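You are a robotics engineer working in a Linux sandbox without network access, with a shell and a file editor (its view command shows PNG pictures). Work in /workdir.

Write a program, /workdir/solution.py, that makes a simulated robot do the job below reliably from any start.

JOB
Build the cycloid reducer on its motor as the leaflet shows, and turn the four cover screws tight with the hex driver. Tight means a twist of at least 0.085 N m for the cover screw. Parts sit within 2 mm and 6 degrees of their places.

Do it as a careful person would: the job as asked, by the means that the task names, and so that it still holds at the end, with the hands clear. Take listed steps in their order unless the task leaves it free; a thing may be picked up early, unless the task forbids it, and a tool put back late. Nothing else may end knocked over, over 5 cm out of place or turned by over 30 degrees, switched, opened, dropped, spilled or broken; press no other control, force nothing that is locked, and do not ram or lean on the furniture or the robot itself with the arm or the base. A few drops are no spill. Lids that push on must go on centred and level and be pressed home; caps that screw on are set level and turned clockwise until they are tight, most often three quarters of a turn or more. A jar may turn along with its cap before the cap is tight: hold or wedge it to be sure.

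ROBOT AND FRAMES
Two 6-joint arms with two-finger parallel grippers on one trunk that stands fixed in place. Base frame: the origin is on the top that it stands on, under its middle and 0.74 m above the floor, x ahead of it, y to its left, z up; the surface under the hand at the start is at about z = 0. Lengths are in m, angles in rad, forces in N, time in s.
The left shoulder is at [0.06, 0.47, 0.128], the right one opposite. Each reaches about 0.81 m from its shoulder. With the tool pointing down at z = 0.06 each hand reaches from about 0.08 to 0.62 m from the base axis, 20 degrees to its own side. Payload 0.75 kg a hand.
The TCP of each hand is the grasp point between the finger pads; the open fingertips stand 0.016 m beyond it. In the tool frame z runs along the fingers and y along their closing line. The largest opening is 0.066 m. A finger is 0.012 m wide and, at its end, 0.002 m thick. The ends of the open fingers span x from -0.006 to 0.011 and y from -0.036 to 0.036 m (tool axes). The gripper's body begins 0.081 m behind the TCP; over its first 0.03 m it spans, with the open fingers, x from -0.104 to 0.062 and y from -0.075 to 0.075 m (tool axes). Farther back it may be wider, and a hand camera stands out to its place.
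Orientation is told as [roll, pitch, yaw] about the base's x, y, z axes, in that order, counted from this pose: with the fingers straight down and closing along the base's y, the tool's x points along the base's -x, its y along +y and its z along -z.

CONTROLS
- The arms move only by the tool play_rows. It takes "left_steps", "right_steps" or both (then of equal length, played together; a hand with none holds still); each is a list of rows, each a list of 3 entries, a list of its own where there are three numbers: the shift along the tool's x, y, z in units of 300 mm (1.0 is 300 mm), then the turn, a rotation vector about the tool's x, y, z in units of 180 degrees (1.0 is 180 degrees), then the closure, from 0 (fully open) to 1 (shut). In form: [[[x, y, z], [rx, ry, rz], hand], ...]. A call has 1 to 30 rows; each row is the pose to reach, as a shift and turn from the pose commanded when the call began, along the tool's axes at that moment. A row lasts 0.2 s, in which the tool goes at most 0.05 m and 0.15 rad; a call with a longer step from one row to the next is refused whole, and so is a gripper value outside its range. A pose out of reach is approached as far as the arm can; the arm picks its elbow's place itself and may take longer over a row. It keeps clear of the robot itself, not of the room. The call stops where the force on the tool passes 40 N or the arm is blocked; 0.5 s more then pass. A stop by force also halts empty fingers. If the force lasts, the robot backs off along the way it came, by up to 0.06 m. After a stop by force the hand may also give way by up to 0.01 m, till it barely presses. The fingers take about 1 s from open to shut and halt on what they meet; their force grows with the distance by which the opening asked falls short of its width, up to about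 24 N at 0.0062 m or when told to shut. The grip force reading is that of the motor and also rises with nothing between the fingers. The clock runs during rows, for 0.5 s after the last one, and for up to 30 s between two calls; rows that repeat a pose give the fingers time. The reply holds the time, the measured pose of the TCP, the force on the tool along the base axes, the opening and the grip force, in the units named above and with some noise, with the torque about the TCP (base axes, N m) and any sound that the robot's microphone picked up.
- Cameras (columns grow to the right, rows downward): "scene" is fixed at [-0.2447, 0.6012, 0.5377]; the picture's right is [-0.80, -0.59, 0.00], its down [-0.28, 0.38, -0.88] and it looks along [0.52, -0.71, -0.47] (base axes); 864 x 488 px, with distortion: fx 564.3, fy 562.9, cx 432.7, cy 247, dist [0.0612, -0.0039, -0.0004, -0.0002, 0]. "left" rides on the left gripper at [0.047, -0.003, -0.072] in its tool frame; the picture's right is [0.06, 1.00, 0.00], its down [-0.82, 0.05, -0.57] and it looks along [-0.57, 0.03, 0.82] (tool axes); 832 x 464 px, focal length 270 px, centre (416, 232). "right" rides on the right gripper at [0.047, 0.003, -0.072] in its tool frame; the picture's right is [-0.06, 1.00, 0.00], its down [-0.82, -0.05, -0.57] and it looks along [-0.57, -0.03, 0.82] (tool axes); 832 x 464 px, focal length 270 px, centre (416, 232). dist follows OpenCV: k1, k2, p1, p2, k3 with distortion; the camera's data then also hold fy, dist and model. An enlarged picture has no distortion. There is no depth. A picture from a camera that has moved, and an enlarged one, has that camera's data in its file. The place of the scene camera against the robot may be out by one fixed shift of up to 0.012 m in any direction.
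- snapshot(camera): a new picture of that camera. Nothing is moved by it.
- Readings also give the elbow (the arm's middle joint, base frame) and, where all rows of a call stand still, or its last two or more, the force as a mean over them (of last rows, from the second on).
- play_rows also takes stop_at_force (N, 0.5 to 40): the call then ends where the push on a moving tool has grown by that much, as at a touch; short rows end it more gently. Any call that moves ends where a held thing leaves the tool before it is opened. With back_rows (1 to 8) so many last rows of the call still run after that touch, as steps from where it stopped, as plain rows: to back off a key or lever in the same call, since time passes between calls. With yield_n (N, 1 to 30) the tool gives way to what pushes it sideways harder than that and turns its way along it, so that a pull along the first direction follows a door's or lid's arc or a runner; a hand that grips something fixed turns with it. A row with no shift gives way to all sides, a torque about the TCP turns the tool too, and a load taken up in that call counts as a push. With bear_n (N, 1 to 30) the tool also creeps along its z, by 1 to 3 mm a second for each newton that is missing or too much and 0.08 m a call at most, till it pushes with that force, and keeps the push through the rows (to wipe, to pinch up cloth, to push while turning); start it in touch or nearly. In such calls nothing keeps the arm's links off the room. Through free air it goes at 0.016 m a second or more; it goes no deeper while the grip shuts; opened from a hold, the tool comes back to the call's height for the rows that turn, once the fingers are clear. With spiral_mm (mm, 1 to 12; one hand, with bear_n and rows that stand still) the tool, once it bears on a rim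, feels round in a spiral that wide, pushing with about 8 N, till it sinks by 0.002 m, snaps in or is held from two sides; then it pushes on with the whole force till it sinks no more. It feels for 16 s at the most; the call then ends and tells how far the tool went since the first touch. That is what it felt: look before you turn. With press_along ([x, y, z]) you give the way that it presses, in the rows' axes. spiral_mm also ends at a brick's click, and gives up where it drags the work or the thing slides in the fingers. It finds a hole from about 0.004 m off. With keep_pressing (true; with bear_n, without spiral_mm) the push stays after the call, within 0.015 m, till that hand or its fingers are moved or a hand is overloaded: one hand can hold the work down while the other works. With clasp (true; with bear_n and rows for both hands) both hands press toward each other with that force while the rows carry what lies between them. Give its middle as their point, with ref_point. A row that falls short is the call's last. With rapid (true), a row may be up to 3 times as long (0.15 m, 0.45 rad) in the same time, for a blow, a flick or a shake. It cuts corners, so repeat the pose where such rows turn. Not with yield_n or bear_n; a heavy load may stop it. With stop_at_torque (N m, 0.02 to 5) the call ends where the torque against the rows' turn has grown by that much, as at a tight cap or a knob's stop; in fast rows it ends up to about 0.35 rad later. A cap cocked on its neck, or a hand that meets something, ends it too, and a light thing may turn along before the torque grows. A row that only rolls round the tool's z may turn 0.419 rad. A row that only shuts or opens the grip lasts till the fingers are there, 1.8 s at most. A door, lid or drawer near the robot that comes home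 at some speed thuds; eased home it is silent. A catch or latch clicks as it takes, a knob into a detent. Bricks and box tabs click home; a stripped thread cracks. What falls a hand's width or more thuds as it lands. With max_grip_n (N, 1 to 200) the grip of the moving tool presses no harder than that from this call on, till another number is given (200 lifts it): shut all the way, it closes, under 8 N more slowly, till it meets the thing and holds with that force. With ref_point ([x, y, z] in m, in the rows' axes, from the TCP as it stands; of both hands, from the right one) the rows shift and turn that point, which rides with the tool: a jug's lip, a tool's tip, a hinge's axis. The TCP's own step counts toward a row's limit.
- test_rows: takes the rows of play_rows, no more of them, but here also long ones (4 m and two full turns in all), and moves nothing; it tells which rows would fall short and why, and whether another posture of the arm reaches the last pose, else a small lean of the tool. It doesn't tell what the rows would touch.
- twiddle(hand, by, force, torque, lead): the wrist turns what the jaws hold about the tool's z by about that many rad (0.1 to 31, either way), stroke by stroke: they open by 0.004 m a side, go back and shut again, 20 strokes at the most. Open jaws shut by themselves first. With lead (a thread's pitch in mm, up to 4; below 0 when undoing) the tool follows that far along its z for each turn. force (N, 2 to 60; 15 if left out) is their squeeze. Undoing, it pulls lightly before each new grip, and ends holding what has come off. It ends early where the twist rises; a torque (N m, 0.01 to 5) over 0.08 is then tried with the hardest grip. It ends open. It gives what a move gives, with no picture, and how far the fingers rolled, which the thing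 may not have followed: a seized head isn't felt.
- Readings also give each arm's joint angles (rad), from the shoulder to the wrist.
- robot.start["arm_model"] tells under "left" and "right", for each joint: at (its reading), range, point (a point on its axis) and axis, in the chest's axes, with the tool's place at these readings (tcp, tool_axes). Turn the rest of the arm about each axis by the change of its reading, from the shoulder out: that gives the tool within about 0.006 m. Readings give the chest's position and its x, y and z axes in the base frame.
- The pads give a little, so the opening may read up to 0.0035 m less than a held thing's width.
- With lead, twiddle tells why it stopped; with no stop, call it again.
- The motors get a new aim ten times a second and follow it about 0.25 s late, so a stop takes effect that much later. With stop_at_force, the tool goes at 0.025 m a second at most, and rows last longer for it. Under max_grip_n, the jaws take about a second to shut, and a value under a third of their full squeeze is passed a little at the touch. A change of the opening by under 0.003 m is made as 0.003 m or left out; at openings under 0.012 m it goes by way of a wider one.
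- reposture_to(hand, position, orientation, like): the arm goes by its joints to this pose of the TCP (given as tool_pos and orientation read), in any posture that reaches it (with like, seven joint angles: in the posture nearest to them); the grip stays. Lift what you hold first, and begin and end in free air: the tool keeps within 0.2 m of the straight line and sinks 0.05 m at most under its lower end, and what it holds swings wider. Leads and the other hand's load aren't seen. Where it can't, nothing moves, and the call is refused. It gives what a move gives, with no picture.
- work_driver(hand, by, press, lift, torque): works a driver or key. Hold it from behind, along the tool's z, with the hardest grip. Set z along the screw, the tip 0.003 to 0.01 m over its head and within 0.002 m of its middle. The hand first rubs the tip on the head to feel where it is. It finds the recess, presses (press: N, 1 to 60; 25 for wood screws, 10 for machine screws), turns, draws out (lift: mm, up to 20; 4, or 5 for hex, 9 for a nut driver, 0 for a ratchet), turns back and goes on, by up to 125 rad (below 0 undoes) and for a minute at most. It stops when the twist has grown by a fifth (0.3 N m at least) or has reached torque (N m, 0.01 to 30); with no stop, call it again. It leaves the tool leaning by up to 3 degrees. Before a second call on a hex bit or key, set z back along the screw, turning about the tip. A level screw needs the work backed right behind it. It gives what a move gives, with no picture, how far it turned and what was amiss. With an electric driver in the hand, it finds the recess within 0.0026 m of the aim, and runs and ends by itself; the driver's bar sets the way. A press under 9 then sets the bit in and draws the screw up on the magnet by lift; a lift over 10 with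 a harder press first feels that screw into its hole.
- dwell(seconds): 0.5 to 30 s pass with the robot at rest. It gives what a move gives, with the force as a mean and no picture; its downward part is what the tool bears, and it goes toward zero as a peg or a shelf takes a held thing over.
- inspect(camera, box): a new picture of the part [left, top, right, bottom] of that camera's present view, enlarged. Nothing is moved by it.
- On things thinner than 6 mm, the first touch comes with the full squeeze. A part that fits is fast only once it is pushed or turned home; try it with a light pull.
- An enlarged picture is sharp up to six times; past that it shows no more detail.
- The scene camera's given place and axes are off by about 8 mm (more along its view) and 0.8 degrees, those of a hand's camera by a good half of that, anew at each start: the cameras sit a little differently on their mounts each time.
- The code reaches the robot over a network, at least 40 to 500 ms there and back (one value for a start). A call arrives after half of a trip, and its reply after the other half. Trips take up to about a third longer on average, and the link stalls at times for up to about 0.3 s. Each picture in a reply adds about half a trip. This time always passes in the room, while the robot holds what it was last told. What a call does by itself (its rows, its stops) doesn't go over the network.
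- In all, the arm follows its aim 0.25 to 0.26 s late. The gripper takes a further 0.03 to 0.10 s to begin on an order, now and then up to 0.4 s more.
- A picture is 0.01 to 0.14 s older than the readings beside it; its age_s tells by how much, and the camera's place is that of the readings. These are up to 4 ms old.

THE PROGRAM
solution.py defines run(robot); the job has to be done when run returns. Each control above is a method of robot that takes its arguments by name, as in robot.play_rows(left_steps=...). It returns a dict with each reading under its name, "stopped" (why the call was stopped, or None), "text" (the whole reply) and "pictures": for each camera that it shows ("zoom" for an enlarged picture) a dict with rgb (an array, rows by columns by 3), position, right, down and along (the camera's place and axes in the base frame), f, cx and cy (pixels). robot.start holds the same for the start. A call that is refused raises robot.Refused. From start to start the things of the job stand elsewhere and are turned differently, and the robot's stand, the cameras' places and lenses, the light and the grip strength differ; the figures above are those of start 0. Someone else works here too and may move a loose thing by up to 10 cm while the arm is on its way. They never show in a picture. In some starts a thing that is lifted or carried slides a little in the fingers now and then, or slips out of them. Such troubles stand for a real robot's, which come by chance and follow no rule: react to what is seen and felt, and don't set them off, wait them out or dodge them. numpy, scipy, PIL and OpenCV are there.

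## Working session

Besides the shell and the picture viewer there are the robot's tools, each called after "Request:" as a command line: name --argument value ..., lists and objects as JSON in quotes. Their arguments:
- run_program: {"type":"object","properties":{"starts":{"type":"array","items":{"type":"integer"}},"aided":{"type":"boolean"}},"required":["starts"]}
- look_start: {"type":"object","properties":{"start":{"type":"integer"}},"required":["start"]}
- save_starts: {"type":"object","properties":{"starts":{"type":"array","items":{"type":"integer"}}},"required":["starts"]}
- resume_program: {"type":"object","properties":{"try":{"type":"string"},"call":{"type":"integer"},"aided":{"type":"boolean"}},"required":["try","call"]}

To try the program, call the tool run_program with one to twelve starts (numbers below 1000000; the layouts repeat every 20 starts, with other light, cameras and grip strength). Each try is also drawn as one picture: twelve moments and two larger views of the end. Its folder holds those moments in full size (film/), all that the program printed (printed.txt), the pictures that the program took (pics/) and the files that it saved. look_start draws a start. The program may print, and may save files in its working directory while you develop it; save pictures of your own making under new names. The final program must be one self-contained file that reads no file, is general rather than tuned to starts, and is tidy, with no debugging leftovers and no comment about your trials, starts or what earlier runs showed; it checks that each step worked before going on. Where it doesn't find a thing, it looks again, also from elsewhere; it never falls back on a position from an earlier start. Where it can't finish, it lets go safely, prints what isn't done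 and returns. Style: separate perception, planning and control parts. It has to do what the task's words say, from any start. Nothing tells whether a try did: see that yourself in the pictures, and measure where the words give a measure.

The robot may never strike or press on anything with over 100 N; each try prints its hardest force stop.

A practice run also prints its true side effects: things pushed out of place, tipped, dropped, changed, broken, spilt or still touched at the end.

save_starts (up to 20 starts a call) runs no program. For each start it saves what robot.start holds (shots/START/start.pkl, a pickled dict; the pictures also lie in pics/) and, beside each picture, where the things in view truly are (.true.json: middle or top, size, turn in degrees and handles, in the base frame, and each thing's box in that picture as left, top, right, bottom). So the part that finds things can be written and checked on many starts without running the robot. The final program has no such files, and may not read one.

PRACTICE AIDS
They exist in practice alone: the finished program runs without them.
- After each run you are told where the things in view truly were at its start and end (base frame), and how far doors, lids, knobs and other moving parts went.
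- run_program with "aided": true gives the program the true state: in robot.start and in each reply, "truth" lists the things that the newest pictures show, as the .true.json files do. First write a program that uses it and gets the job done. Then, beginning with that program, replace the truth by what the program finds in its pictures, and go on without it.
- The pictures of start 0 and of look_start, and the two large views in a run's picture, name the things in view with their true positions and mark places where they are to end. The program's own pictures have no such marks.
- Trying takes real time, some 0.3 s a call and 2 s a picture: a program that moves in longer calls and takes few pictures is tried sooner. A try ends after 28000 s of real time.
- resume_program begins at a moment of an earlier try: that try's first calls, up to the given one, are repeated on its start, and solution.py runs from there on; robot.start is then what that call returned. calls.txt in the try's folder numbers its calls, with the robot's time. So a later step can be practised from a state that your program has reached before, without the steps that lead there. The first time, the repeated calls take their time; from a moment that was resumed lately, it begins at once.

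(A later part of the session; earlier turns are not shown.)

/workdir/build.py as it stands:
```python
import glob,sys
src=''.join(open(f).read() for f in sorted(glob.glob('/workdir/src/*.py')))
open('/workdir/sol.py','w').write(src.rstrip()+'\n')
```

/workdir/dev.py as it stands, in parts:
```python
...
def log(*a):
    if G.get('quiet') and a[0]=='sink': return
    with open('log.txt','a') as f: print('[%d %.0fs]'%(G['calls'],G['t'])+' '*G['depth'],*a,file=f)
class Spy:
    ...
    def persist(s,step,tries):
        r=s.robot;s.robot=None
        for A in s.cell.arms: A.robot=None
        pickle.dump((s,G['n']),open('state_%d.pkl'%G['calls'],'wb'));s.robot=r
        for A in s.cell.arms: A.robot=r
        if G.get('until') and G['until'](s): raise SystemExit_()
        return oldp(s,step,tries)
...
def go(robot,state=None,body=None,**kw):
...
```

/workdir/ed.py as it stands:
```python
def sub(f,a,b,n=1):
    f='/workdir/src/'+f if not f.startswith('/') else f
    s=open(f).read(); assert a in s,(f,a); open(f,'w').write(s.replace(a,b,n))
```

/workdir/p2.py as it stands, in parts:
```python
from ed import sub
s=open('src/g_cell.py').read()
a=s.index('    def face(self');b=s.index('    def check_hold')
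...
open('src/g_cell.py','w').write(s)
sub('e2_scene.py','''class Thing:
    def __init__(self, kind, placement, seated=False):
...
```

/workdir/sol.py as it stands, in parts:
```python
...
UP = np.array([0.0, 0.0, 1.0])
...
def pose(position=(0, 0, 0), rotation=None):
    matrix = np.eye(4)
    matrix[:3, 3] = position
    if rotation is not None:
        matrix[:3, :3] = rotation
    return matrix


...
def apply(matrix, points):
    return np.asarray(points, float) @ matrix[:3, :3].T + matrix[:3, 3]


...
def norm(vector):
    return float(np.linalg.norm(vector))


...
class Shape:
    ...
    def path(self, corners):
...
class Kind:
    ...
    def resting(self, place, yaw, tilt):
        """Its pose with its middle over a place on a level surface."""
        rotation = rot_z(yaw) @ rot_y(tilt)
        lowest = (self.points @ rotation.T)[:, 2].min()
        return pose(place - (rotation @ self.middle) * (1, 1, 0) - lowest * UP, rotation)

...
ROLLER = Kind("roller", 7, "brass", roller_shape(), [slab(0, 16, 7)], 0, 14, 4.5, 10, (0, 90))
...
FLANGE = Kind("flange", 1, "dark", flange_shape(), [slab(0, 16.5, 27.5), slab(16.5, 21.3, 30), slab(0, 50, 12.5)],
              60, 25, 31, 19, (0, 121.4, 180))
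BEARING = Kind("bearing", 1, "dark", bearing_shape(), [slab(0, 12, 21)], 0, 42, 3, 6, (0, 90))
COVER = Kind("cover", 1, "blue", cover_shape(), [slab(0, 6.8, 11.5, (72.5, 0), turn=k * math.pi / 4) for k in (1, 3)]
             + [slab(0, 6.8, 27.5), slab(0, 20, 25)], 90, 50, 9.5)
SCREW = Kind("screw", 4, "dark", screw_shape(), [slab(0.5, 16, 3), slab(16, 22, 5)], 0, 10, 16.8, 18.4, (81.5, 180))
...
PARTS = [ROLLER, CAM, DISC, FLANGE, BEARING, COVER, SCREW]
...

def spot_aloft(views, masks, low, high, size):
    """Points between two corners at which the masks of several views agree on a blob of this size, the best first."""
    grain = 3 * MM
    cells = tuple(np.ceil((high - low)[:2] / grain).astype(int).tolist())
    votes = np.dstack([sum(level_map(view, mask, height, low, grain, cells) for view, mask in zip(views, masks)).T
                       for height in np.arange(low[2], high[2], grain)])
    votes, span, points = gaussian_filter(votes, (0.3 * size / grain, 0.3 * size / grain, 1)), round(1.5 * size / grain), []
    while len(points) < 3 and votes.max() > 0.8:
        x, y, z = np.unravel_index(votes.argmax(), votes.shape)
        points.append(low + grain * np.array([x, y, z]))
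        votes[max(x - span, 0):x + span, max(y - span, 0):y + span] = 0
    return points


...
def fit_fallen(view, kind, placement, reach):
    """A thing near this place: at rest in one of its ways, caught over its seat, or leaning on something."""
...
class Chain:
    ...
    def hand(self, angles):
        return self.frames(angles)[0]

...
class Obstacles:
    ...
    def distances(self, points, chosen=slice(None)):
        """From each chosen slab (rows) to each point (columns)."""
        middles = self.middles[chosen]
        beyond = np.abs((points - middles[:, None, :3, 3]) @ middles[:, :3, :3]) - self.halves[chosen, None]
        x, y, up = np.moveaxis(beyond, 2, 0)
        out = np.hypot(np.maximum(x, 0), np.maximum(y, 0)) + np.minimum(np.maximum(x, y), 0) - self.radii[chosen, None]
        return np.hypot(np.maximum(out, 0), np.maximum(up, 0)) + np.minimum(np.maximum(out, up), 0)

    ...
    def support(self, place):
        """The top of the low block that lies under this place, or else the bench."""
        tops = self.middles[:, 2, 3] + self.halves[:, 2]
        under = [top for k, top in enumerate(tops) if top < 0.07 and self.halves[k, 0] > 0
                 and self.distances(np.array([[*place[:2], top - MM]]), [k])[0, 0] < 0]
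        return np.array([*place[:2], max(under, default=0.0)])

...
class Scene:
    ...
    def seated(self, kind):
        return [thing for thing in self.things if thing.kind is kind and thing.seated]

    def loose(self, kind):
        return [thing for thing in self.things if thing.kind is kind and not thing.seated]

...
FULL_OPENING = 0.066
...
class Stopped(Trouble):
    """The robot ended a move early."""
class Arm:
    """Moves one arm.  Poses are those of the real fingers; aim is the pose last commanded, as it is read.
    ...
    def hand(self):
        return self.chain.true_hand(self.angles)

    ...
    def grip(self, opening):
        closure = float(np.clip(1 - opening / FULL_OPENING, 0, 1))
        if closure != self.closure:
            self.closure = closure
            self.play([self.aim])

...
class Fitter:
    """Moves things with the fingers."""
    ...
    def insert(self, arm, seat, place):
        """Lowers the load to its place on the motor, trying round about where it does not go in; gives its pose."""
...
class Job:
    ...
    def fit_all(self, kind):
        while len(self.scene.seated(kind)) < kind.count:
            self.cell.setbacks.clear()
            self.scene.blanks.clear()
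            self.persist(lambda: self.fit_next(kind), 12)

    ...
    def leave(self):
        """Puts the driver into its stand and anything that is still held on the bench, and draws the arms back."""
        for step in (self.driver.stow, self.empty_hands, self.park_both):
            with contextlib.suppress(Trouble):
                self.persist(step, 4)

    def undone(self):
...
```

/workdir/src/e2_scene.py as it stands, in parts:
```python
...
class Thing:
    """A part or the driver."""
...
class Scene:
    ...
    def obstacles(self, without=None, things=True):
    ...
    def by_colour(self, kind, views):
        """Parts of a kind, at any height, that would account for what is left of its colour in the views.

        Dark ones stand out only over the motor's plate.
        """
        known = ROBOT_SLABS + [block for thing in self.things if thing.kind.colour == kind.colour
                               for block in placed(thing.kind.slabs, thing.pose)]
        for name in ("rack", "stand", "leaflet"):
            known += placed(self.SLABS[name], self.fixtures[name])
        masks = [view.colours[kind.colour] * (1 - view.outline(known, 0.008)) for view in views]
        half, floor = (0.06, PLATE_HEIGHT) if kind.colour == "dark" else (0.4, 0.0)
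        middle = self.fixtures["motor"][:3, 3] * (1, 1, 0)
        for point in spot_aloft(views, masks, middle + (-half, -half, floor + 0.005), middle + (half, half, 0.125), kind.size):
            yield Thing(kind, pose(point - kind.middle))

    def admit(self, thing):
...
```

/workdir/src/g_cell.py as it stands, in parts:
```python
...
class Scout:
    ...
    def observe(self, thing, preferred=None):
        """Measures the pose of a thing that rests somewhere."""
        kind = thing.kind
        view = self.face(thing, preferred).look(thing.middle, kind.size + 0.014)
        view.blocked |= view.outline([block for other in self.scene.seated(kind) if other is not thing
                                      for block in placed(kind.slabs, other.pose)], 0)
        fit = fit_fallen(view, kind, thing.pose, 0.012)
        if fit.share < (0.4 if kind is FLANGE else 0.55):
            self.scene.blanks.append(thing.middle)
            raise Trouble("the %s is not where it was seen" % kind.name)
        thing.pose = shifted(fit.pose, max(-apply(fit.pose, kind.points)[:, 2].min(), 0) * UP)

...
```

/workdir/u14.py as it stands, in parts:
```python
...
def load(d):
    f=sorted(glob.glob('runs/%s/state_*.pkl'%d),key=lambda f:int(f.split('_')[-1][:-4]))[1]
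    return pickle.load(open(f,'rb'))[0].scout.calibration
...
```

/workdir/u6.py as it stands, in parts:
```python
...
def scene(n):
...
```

View /workdir/v/m.png

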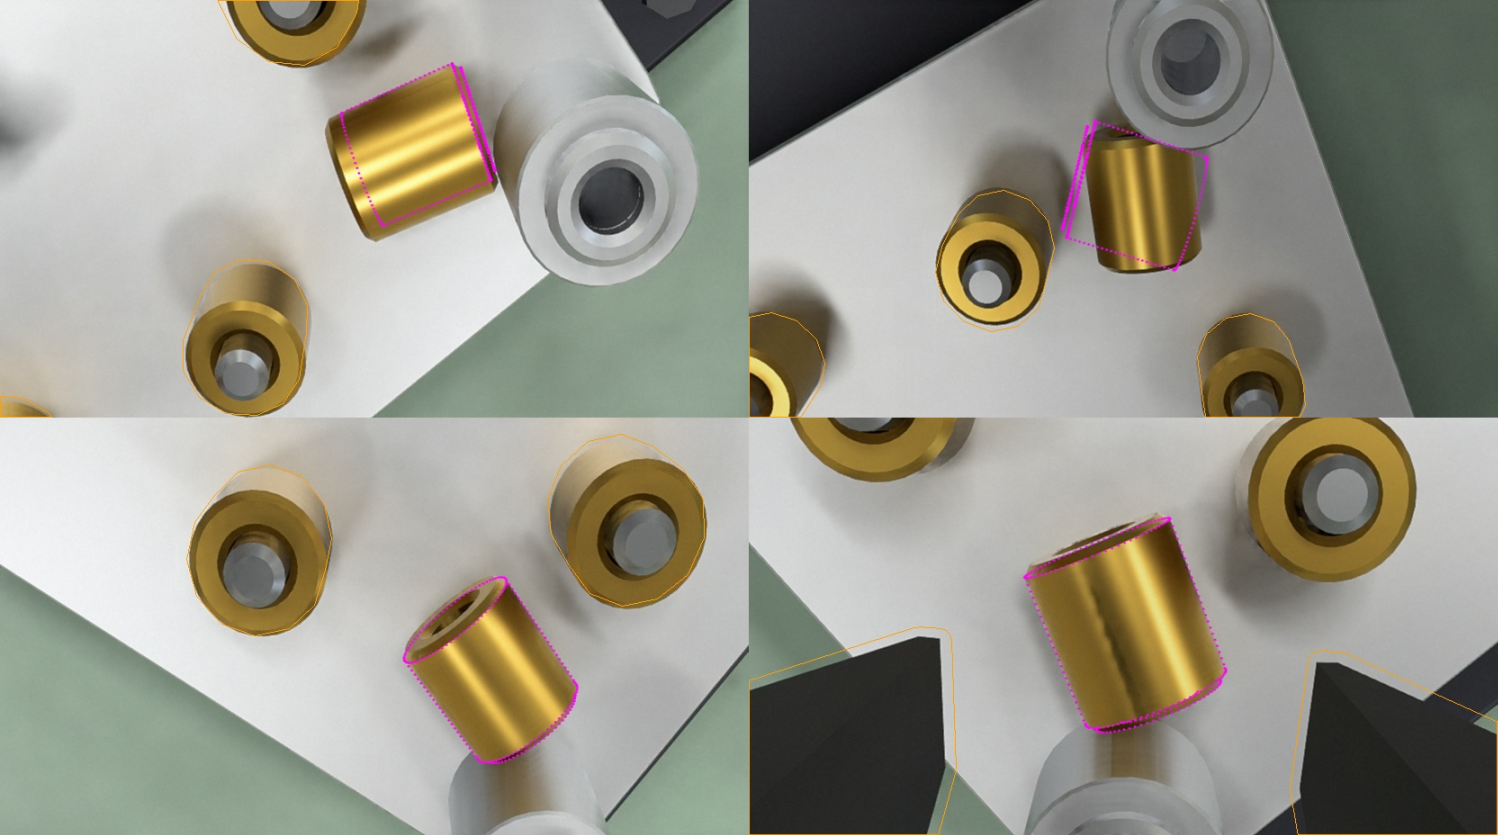

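```bash
cd /workdir && cat > /tmp/e1.py <<'EOF'
from ed import sub
sub('c2_spot.py','''def spot_aloft(views, masks, low, high, size):
    """Points between two corners at which the masks of several views agree on a blob of this size, the best first."""''','''def spot_aloft(views, masks, low, high, size, room):
    """Points between two corners at which the masks of several views agree on a blob of this size, the best first.

    room is a function that tells whether there is room for it at a point.
    """''')
sub('c2_spot.py','''    votes, span, points = gaussian_filter(votes, (0.3 * size / grain, 0.3 * size / grain, 1)), round(1.5 * size / grain), []
    while len(points) < 3 and votes.max() > 0.8:
        x, y, z = np.unravel_index(votes.argmax(), votes.shape)
        points.append(low + grain * np.array([x, y, z]))
        votes[max(x - span, 0):x + span, max(y - span, 0):y + span] = 0
    return points
''','''    votes, points = gaussian_filter(votes, (0.3 * size / grain, 0.3 * size / grain, 1)), []
    for point in low + grain * np.argwhere(votes > 0.8)[np.argsort(-votes[votes > 0.8])]:
        if all(norm((point - other)[:2]) > 1.7 * size for other in points) and room(point):
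            points.append(point)
            if len(points) == 3:
                break
    return points
''')
sub('e2_scene.py','''        middle = self.fixtures["motor"][:3, 3] * (1, 1, 0)
        for point in spot_aloft(views, masks, middle + (-half, -half, floor + 0.005), middle + (half, half, 0.125), kind.size):
            yield Thing(kind, pose(point - kind.middle))
''','''        middle, solids = self.fixtures["motor"][:3, 3] * (1, 1, 0), self.obstacles(things=False)
        for point in spot_aloft(views, masks, middle + (-half, -half, floor + 0.005), middle + (half, half, 0.125),
                                kind.size, lambda point: solids.distances(point[None]).min() > 0.003):
            place = solids.support(point)
            low = point[2] < place[2] + kind.size + 0.005
            yield Thing(kind, kind.resting(place, 0, 0) if low else pose(point - kind.middle))
''')
EOF
PYTHONPATH=. python3 /tmp/e1.py && python3 build.py && cat > u73.py <<'EOF'
from u71 import *
for f in sorted(glob.glob('runs/082_start196/survey_*.pkl')):
    S,V,w,tr=pickle.load(open(f,'rb'));t0=time.time();print([np.round(t.middle*1000) for t in S.by_colour(w,V)],time.time()-t0)
for f in sorted(glob.glob('runs/082_start196/fits/*fallen*.pkl'))[:3]:
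    n,a,k,P,tr=pickle.load(open(f,'rb'))
    for d in ((0,0),(.005,0),(0,.005),(-.005,0),(0,-.005)):
        g=ROLLER.resting(np.array([.392+d[0],.104+d[1],.06]),0,0);t0=time.time();r=fit_fallen(a[0],ROLLER,g,.012)
        print(f[-22:],'%.2f'%r.share,apply(r.pose,ROLLER.middle)*1000,np.round(r.pose[:3,2],2).tolist(),'%.1fs'%(time.time()-t0))
EOF
python3 u73.py
```

```text
[array([390., 104.,  68.]), array([378., 119.,  98.]), array([366., 134., 122.])] 0.620854377746582
[] 0.5622673034667969
[] 0.5354065895080566
/059_fallen_roller.pkl 0.62 [388.7 105.2  66.7] [0.32, 0.95, 0.0] 0.9s
/059_fallen_roller.pkl 0.94 [392.4 104.   66.9] [0.32, 0.95, 0.01] 0.1s
/059_fallen_roller.pkl 0.84 [392.3 104.   67. ] [-0.32, -0.95, -0.0] 0.1s
/059_fallen_roller.pkl 0.94 [392.4 104.   67. ] [0.32, 0.95, 0.01] 0.1s
/059_fallen_roller.pkl 0.94 [392.4 104.   66.9] [0.32, 0.95, 0.01] 0.1s
/062_fallen_roller.pkl 0.68 [391.8 104.1  66.6] [-0.33, -0.95, -0.0] 0.9s
/062_fallen_roller.pkl 0.35 [391.3 103.3  68.1] [-0.0, -0.0, 1.0] 0.9s
/062_fallen_roller.pkl 0.33 [403.2 114.5  67.6] [0.0, 0.0, 1.0] 0.9s
/062_fallen_roller.pkl 0.27 [378.4 109.8  67.1] [0.95, -0.3, 0.0] 0.8s
/062_fallen_roller.pkl 0.54 [390.4 101.1  44.7] [-0.94, 0.32, 0.07] 0.8s
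/063_fallen_roller.pkl 0.89 [391.9 104.1  66.8] [0.33, 0.95, -0.0] 0.1s
/063_fallen_roller.pkl 0.88 [391.9 104.1  66.8] [0.33, 0.95, -0.0] 0.9s
/063_fallen_roller.pkl 0.88 [392.  104.1  66.7] [0.33, 0.95, -0.0] 0.1s
/063_fallen_roller.pkl 0.89 [391.9 104.1  66.8] [0.33, 0.95, -0.0] 0.1s
/063_fallen_roller.pkl 0.88 [391.9 104.1  66.8] [0.33, 0.95, -0.0] 0.1s
```

```bash
cd /workdir && sed -n '/^def level_map/,/^def /p' src/*.py | head -20; cat > u74.py <<'EOF'
from u71 import *
ims=[]
for f in sorted(glob.glob('runs/082_start196/survey_*.pkl')):
    S,V,w,tr=pickle.load(open(f,'rb'));print([np.round(t.middle*1000) for t in S.loose(w)])
    S.things=[t for t in S.things if t.seated]
    print([np.round(t.middle*1000) for t in S.by_colour(w,V)])
EOF
python3 u74.py
```

```text
def level_map(view, image, height, corner, grain, cells):
    """The image as it lies on a level plane; rows run along y and columns along x."""
    to_world = np.array([[grain, 0, corner[0]], [0, grain, corner[1]], [0, 0, height], [0, 0, 1]])
    lens = np.array([[view.f, 0, view.middle[0] - 0.5], [0, view.f, view.middle[1] - 0.5], [0, 0, 1]])
    to_image = lens @ inverse(view.camera)[:3] @ to_world
    flat = cv2.warpPerspective(image, to_image, cells, flags=cv2.INTER_LINEAR | cv2.WARP_INVERSE_MAP)
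    ahead = to_image[2, 0] * np.arange(cells[0]) + to_image[2, 1] * np.arange(cells[1])[:, None] + to_image[2, 2]
    return flat * (ahead > 0).astype(np.float32)


@functools.cache
def stencils(kind):
[array([ 300., -121.,    8.])]
[array([390., 104.,  68.]), array([378., 119.,  98.]), array([366., 134., 122.])]
[array([395., 103.,  52.])]
[array([390., 104.,  68.]), array([375., 116., 107.]), array([423.,  89.,   8.])]
[array([390., 104.,  71.])]
[array([393., 104.,  68.]), array([384., 122.,  89.]), array([423.,  59.,   8.])]
```

```bash
cd /workdir && cat > /tmp/e1.py <<'EOF'
from ed import sub
sub('g_cell.py','''        if fit.share < (0.4 if kind is FLANGE else 0.55):
''','''        buried = self.scene.obstacles(things=False).distances(apply(fit.pose, kind.middle)[None]).min() < -0.002
        if buried or fit.share < (0.4 if kind is FLANGE else 0.55):
''')
EOF
PYTHONPATH=. python3 /tmp/e1.py; cat src/i_drive.py src/e4_drive.py
```

```text
# ======================================================================================
# Control: driving the screws
# ======================================================================================

THREAD_PITCH = 1.0 * MM
SOCKET_DEPTH = 3.6 * MM
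SOCKET_PLAY = 4 * DEG
LEAD_IN = 7 * DEG
TIGHT_TWIST = 0.24
STRAIGHTEN = 0.6


class Socket:
    """The socket in a screw's head: where its rim is, the yaw at which the bit fits, and how far it has yet to sink."""

    def __init__(self, top, yaw, left):
        self.top, self.yaw, self.left, self.turned = top, yaw, left, 0.0

    @property
    def nearly_down(self):
        return self.left < 0.0017

    def follow(self, yaw):
        """Takes in that the screw was turned to this yaw."""
        sunk = (self.yaw - yaw) / (2 * math.pi) * THREAD_PITCH
        self.turned += self.yaw - yaw
        self.top, self.yaw, self.left = self.top - sunk * UP, yaw, self.left - sunk

    def wind_back(self, high):
        """Takes for its yaw the greatest one, up to high, at which the bit fits too."""
        self.yaw = high - (high - self.yaw) % SIXTH


class Driver:
    """Works the hex driver stroke by stroke.  first_hold is how it lay in the hand when it was taken.

    twists are the joint angles and the torques read so far while turning the present screw.
    """

    def __init__(self, cell, scout, fitter):
        self.cell, self.scene, self.scout, self.fitter = cell, cell.scene, scout, fitter
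        self.first_hold, self.aim, self.twists = None, None, []

    @property
    def arm(self):
        return next((arm for arm in self.cell.arms if arm.load and arm.load.kind is DRIVER), None)

    @property
    def tip(self):
        return apply(self.arm.hand, self.arm.held[:3, 3])

    def hand_for(self, tip, yaw):
        return pose(tip, rot_z(yaw)) @ inverse(self.arm.held)

    def slipped(self):
        moved = pose_twist(inverse(self.first_hold) @ self.arm.held)
        return norm(moved[3:]) > 8 * DEG or abs(moved[2]) > 0.007

    def span(self, screw):
        return stroke_span(self.scene.obstacles(self.scene.tool), self.arm.chain, self.arm.held, screw.top)

    def guide(self, top, stations, press=0.0, straighten=0.0, **options):
        """Takes the bit through stations, each a yaw and the height (mm) of its tip over a point.

        With straighten, the hand leans so as to undo that share of the driver's slip in the fingers.
        """
        arm = self.arm
        grasp = inverse(straightened(arm.held, self.first_hold, straighten))
        arm.move([arm.posture(pose(top + height * MM * UP, rot_z(yaw)) @ grasp) for yaw, height in stations],
                 press, arm.held[:3, 3], **options)

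    def go_beside(self, point, yaw):
        """Brings the bit next to a point, so that the camera has a free view of it."""
        arm, hand = self.arm, self.hand_for(point, yaw)
        ahead = unit((point - apply(hand, arm.mount[:3, 3])) * (1, 1, 0))
        self.cell.go(arm, arm.posture(shifted(hand, 0.022 * UP - 0.03 * ahead + 0.014 * np.cross(UP, ahead))))
        self.scout.check_hold(arm)

    def poise(self, point, yaw):
        """Brings the bit's tip exactly over a point, and close to it."""
        self.arm.sink(self.hand_for(point, yaw), 0.004)
        self.arm.sought = self.arm.angles

    def equip(self, screws):
        """Sees to it that an arm holds the driver in a way that suits the first of these screws."""
        if self.arm and (self.slipped() or not self.span(screws[0])):
            self.stow()
        if not self.arm:
            tool, heads = self.scene.tool, [screw.top for screw in screws]
            self.scout.observe(tool)
            plan = plan_driver(self.scene.obstacles(tool), self.cell.arms, tool.pose, heads, self.cell.setbacks)
            if plan.arm is None:
                raise Trouble("no way to bring the driver to the screw")
            self.first_hold = inverse(plan.grasp.hand)
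            self.fitter.take(plan.arm, tool, plan.grasp)
            self.scout.check_hold(plan.arm)
            self.first_hold = plan.arm.held

    def enter_stand(self, mouth, yaw):
        """Sets the bit down on the stand till it finds the hole; gives where that is."""
        arm, aim = self.arm, Aim(0.55 * MM)
        self.cell.go(arm, arm.posture(self.hand_for(mouth + 0.016 * UP, yaw)))
        for _ in range(20):
            shift = aim.shift
            self.poise(mouth + shift, yaw)
            self.guide(mouth + shift, [(yaw, z) for z in (3, 2, 1, 0, -1, -2, -3, -4, -5, -5)])
            if self.tip[2] < mouth[2] - 0.0025:
                return mouth + shift
            aim.learn((shift + self.tip - mouth) / 2, False)
            self.guide(mouth + shift, [(yaw, z) for z in (-1, 3, 7, 11, 16)])
            self.scout.check_hold(arm)
        raise Trouble("the bit does not find the hole in the stand")

    def stow(self):
        """Puts the driver, if it is held, back into its stand as it stood."""
        arm, tool = self.arm, self.scene.tool
        if not arm:
            return
        mouth, yaw = apply(tool.pose, STAND_DEPTH * UP), heading(tool.pose[:3, 0])
        self.go_beside(mouth, yaw)
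        fit = fit_hole(arm.look(mouth, 0.02), mouth, 0.005)
        foot = self.enter_stand(fit.pose[:3, 3] if fit.share > 0.6 else mouth, yaw) - STAND_DEPTH * UP
        if arm.lower(self.hand_for(foot, yaw), firm=True) > 0.005:
            raise Trouble("the driver does not go down in its stand")
        self.fitter.release(arm)
        tool.pose = pose(foot, rot_z(yaw))
        fit = fit_resting(arm.look(tool.middle, DRIVER.size + 0.012), DRIVER, tool.pose, 0.005, 0.3)
        if fit.share < 0.35:
            raise Trouble("the driver is not to be seen in its stand")
        tool.pose, tool.seated = pose(foot, rot_z(heading(fit.pose[:3, 0]))), True

    def sight(self, screw, low, high):
        """Measures a screw's head from beside the driver, with this at one yaw after another if need be."""
        arm, motor = self.arm, self.scene.fixtures["motor"]
        place = pose([*apply(inverse(motor), screw.top)[:2], TIGHT_HEIGHT])
        for yaw, least in zip(np.linspace(high, low, 4), (0.6, 0.55, 0.5, 0.45)):
            self.go_beside(screw.top, yaw)
            tight = self.scout.sight(arm, place)
            view = arm.look(screw.top, 0.02)
            fit = fit_seated(view, SCREW, tight, np.arange(0, 0.008, 0.0015))
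            if fit.share > least:
                left = fit.pose[2, 3] - tight[2, 3]
                screw.pose = motor @ shifted(place, left * UP)
                return Socket(apply(fit.pose, SCREW.height * UP), heading(fit_socket(view, fit.pose).pose[:3, 0]), left)
        raise Trouble("a screw's head is not to be seen")

    def set_bit(self, socket):
        """Presses the bit onto the head, turning it through the socket's play; True if it went in."""
        shift, yaw = self.aim.shift, socket.yaw
        self.poise(socket.top + shift, yaw + LEAD_IN)
        stations = [(yaw + LEAD_IN, z) for z in (3, 1, -1, -2, -2)] + [(yaw + a * DEG, -2) for a in (5, 3, 1, -1, -2)]
        self.guide(socket.top + shift, stations, np.r_[0, 0, 0, 3, 7, [10] * 5])
        felt = self.tip - socket.top
        entered = felt[2] < -0.6 * SOCKET_DEPTH
        self.aim.learn((shift + felt) / 2, entered)
        if entered:
            socket.top = socket.top + 0.4 * (felt[2] + SOCKET_DEPTH) * UP
        else:
            socket.follow(yaw - SOCKET_PLAY)
        return entered

    def resists(self):
        """Whether the twist that is read now is well over those read before in like postures."""
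        arm = self.arm
        self.twists.append((arm.angles, arm.twist))
        usual = np.median([twist for _, twist in self.twists]) + 0.1
        alike = [twist for angles, twist in self.twists if norm(angles - arm.angles) < 0.15]
        return arm.twist > min(usual, *alike) + TIGHT_TWIST

    def turn(self, socket, end):
        """Turns the screw clockwise, by short steps near the end of its thread; True as soon as it resists."""
        arm, start = self.arm, socket.yaw - 2 * DEG
        step, row = (0.27, 0.07) if socket.nearly_down else (6, 0.125)
        marks = np.linspace(start, end, math.ceil((start - end) / step) + 1)
        for high, low in zip(marks, marks[1:]):
            stations = [(yaw, -2) for yaw in np.linspace(high, low, math.ceil((high - low) / row) + 1)[1:]]
            try:
                self.guide(socket.top + self.aim.shift, stations, 6, STRAIGHTEN, stop_at_torque=TIGHT_TWIST)
                resisted = self.resists()
            except Stopped as stop:
                if "torque" not in str(stop):
                    raise
                arm.renew_aim()
                resisted = True
            if resisted:
                socket.follow(low + wrap(heading((arm.hand @ arm.held)[:3, 0]) - low, 2 * math.pi) + 3 * SOCKET_PLAY)
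                return True
            socket.follow(low + SOCKET_PLAY)
        return False

    def draw_out(self, socket):
        """Takes the twist off the bit and lifts it, waggling it the more, the longer it sticks in the socket."""
        waggle = list(zip((0, 0, 0, 1, 1, 0, -1, -1, 0, 1, 0), (-3, -3, -2, -1, 0, 1, 2, 3, 4, 5, 5)))
        for swing in np.array([2, 4, 6, 8, 10]) * DEG:
            self.guide(socket.top + self.aim.shift, [(socket.yaw + way * swing, z) for way, z in waggle])
            if self.tip[2] > socket.top[2] + 0.001:
                return self.arm.rise(0.011)
        raise Trouble("the bit sticks in a screw")

    def return_stroke(self, socket, high):
        """Draws the bit out of the socket and takes it back to where the next stroke begins."""
        start = socket.yaw
        socket.wind_back(high)
        back = np.linspace(start, socket.yaw + LEAD_IN, math.ceil((socket.yaw - start) / 0.135) + 2)
        stations = [(start, z) for z in (-2, -2, 2, 6, 10, 14)] + [(yaw, 15) for yaw in back]
        self.guide(socket.top + self.aim.shift, stations, np.r_[4, np.zeros(len(stations) - 1)], STRAIGHTEN)
        if self.tip[2] < socket.top[2] + 0.005:
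            self.draw_out(socket)

    def reaches(self, socket, low, high):
        """Whether the arm is long enough for the next stroke, as the driver lies in the hand by now."""
        chain, ends = self.arm.chain, (self.hand_for(socket.top + 0.016 * UP, yaw) for yaw in (low, high + LEAD_IN))
        return all(angles is not None and angles[2] > chain.BEND + 0.12 for angles in map(chain.reach, ends))

    def work(self, socket, low, high):
        """Makes strokes between these yaws for as long as that goes well; True once the screw resists."""
        arm, misses, resisted = self.arm, 0, False
        socket.wind_back(high)
        self.cell.go(arm, arm.posture(self.hand_for(socket.top + 0.016 * UP, socket.yaw + LEAD_IN)))
        while not resisted and misses < 2 and socket.left > -0.002 and not self.slipped() and self.reaches(socket, low, high):
            misses = 0 if self.set_bit(socket) else misses + 1
            resisted = not misses and self.turn(socket, low)
            if resisted:
                self.draw_out(socket)
            else:
                self.return_stroke(socket, high)
            self.scout.check_hold(arm)
        return resisted

    def tighten(self, screws):
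        """Turns the first of these screws till, with its head seen to be down, it resists from the outset."""
        screw, self.aim, self.twists = screws[0], Aim(0.8 * MM), []
        lowest, stalls = math.inf, 0
        while stalls < 8:
            self.equip(screws)
            span = self.span(screw)
            if not span:
                raise Trouble("no room to turn the driver")
            socket = self.sight(screw, *span)
            lowest, stalls = (socket.left, 0) if socket.left < lowest - 0.0004 else (lowest, stalls + 1)
            down = socket.nearly_down
            if self.work(socket, *span) and down and socket.turned < 40 * DEG:
                screw.tight = True
                return
        raise Trouble("a screw does not get tight")

# ======================================================================================
# Planning: the driver's grasp and its strokes
# ======================================================================================

SIXTH = 60 * DEG


def driver_grasp(yaw, lean):
    """The hand in the driver's frame, on two flats of the handle, with the camera on the lower side."""
    rotation = hand_rotation(yaw, -lean)
    return pose(DRIVER.hold * UP - rotation @ HANDLE_PAD, rotation)


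def straightened(held, straight, share):
    """The driver's pose in the hand, swung part of the way back to a former direction about the fingers' hold."""
    return turned(held, HANDLE_PAD, share * rot_vector(turn_onto(held[:3, 2], straight[:3, 2])))


def stroke_span(obstacles, chain, held, head):
    """The least and the greatest yaw of the widest stroke that the arm can make on this screw head, or None."""
    yaws = np.arange(120) * 6 * DEG
    postures = []
    for yaw in yaws[:60]:
        low, high = (chain.reach(pose(head + lift * UP, rot_z(yaw)) @ inverse(held)) for lift in (-0.004, 0.016))
        easy = max(strain(chain, low), strain(chain, high)) < 1.5
        postures.append(low if easy and obstacles.arm_gap(chain, low, DRIVER.width) > 0.012 else None)
    best, first = (0.0, 0.0), 0
    for k, (before, here) in enumerate(zip(postures * 2, (postures * 2)[1:]), 1):
        if before is None or here is None or np.abs(here - before).max() > 0.3:
            first = k
        best = max(best, (yaws[first], yaws[k]), key=lambda span: span[1] - span[0])
    sixths = min(int((best[1] - best[0] - 14 * DEG) // SIXTH), 4)
    return tuple(sum(best) / 2 + way * (sixths * SIXTH + 5 * DEG) / 2 for way in (-1, 1)) if sixths > 0 else None


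def plan_driver(obstacles, arms, placement, heads, setbacks):
    """The arm and grasp that serve the first of these screw heads, and the others as well as may be."""
    best = Plan()
    for arm in arms:
        for lean in np.array([15, 24, 30, 35, 39]) * DEG:
            hands = [driver_grasp(k * SIXTH, lean) for k in range(6)]
            costs = [approach_cost(obstacles, arm.chain, placement @ hand, DRIVER.width + PLAY, 0.07)
                     + setback_cost(setbacks, arm, placement @ hand) for hand in hands]
            if min(costs) < math.inf:
                hand = hands[np.argmin(costs)]
                strokes = [stroke_span(obstacles, arm.chain, inverse(hand), head) for head in heads]
                cost = min(costs) + sum(2 * (1 + lean) / (span[1] - span[0]) if span else 4 for span in strokes)
                if strokes[0] and cost < best.cost:
                    best = Plan(cost, arm, Grasp(hand, DRIVER.width, 0.0))
    return best
```

```bash
cd /workdir && python3 build.py && cat > drops.py <<'EOF'
"""dev only: open the fingers during a carry, to practise the recovery"""
import dev
from dev import *
def install_drops(robot,plan,seed):
    rng=np.random.default_rng(seed);D=dict(armed=False,fresh=False);plan=list(plan)
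    oldt,oldm,oldk=Arm.travel,Arm.move,Fitter.take
    def take(s,A,t,g):
        oldk(s,A,t,g);key=(t.kind.name,len(s.scene.seated(t.kind)))
        D['fresh']=key in plan
        if D['fresh']: plan.remove(key)
    def travel(A,o,g):
        D['armed']=D['fresh'] and A.load is not None
        if D['armed']: D['fresh']=False
        try: oldt(A,o,g)
        finally: D['armed']=False
    def move(A,postures,*a,**k):
        if not D['armed']: return oldm(A,postures,*a,**k)
        D['armed']=False;n=int(len(postures)*rng.uniform(0.1,0.85))+1
        oldm(A,postures[:n]);A.closure=max(0.,1-(A.opening+0.006)/FULL_OPENING);oldm(A,postures[n:n+2] or postures[-1:])
        log('INJECTED drop',A.load.kind.name,'from',np.round(apply(A.hand@A.held,A.load.kind.middle)*1000));A.grip(0)
        raise Stopped('the held thing left the tool')
    Fitter.take,Arm.travel,Arm.move=take,travel,move
def assemble(job):
    job.persist(job.scout.get_bearings,6)
    for kind in PARTS:
        if (kind is BEARING and not job.scene.seated(FLANGE)) or (kind is SCREW and not job.scene.seated(COVER)): continue
        try: job.fit_all(kind)
        except Trouble: log('GAVE UP',kind.name);print('gave up',kind.name)
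    job.leave();print(job.undone())
EOF
cat > solution.py <<'EOF'
import sys; sys.path.insert(0,'/workdir'); import dev, drops, os
def run(robot):
    n=int(os.getcwd().split('start')[-1])
    plan=[('roller',n%3),('roller',5),('cam',0),('disc',0),('flange',0),('bearing',0),('cover',0),('screw',n%2),('screw',3)]
    def body(job):
        drops.install_drops(robot,plan,n);drops.assemble(job)
    dev.go(robot,None,body,max_trouble=45,max_real=6000,aims=0)
EOF
```

```text
(no output)
```

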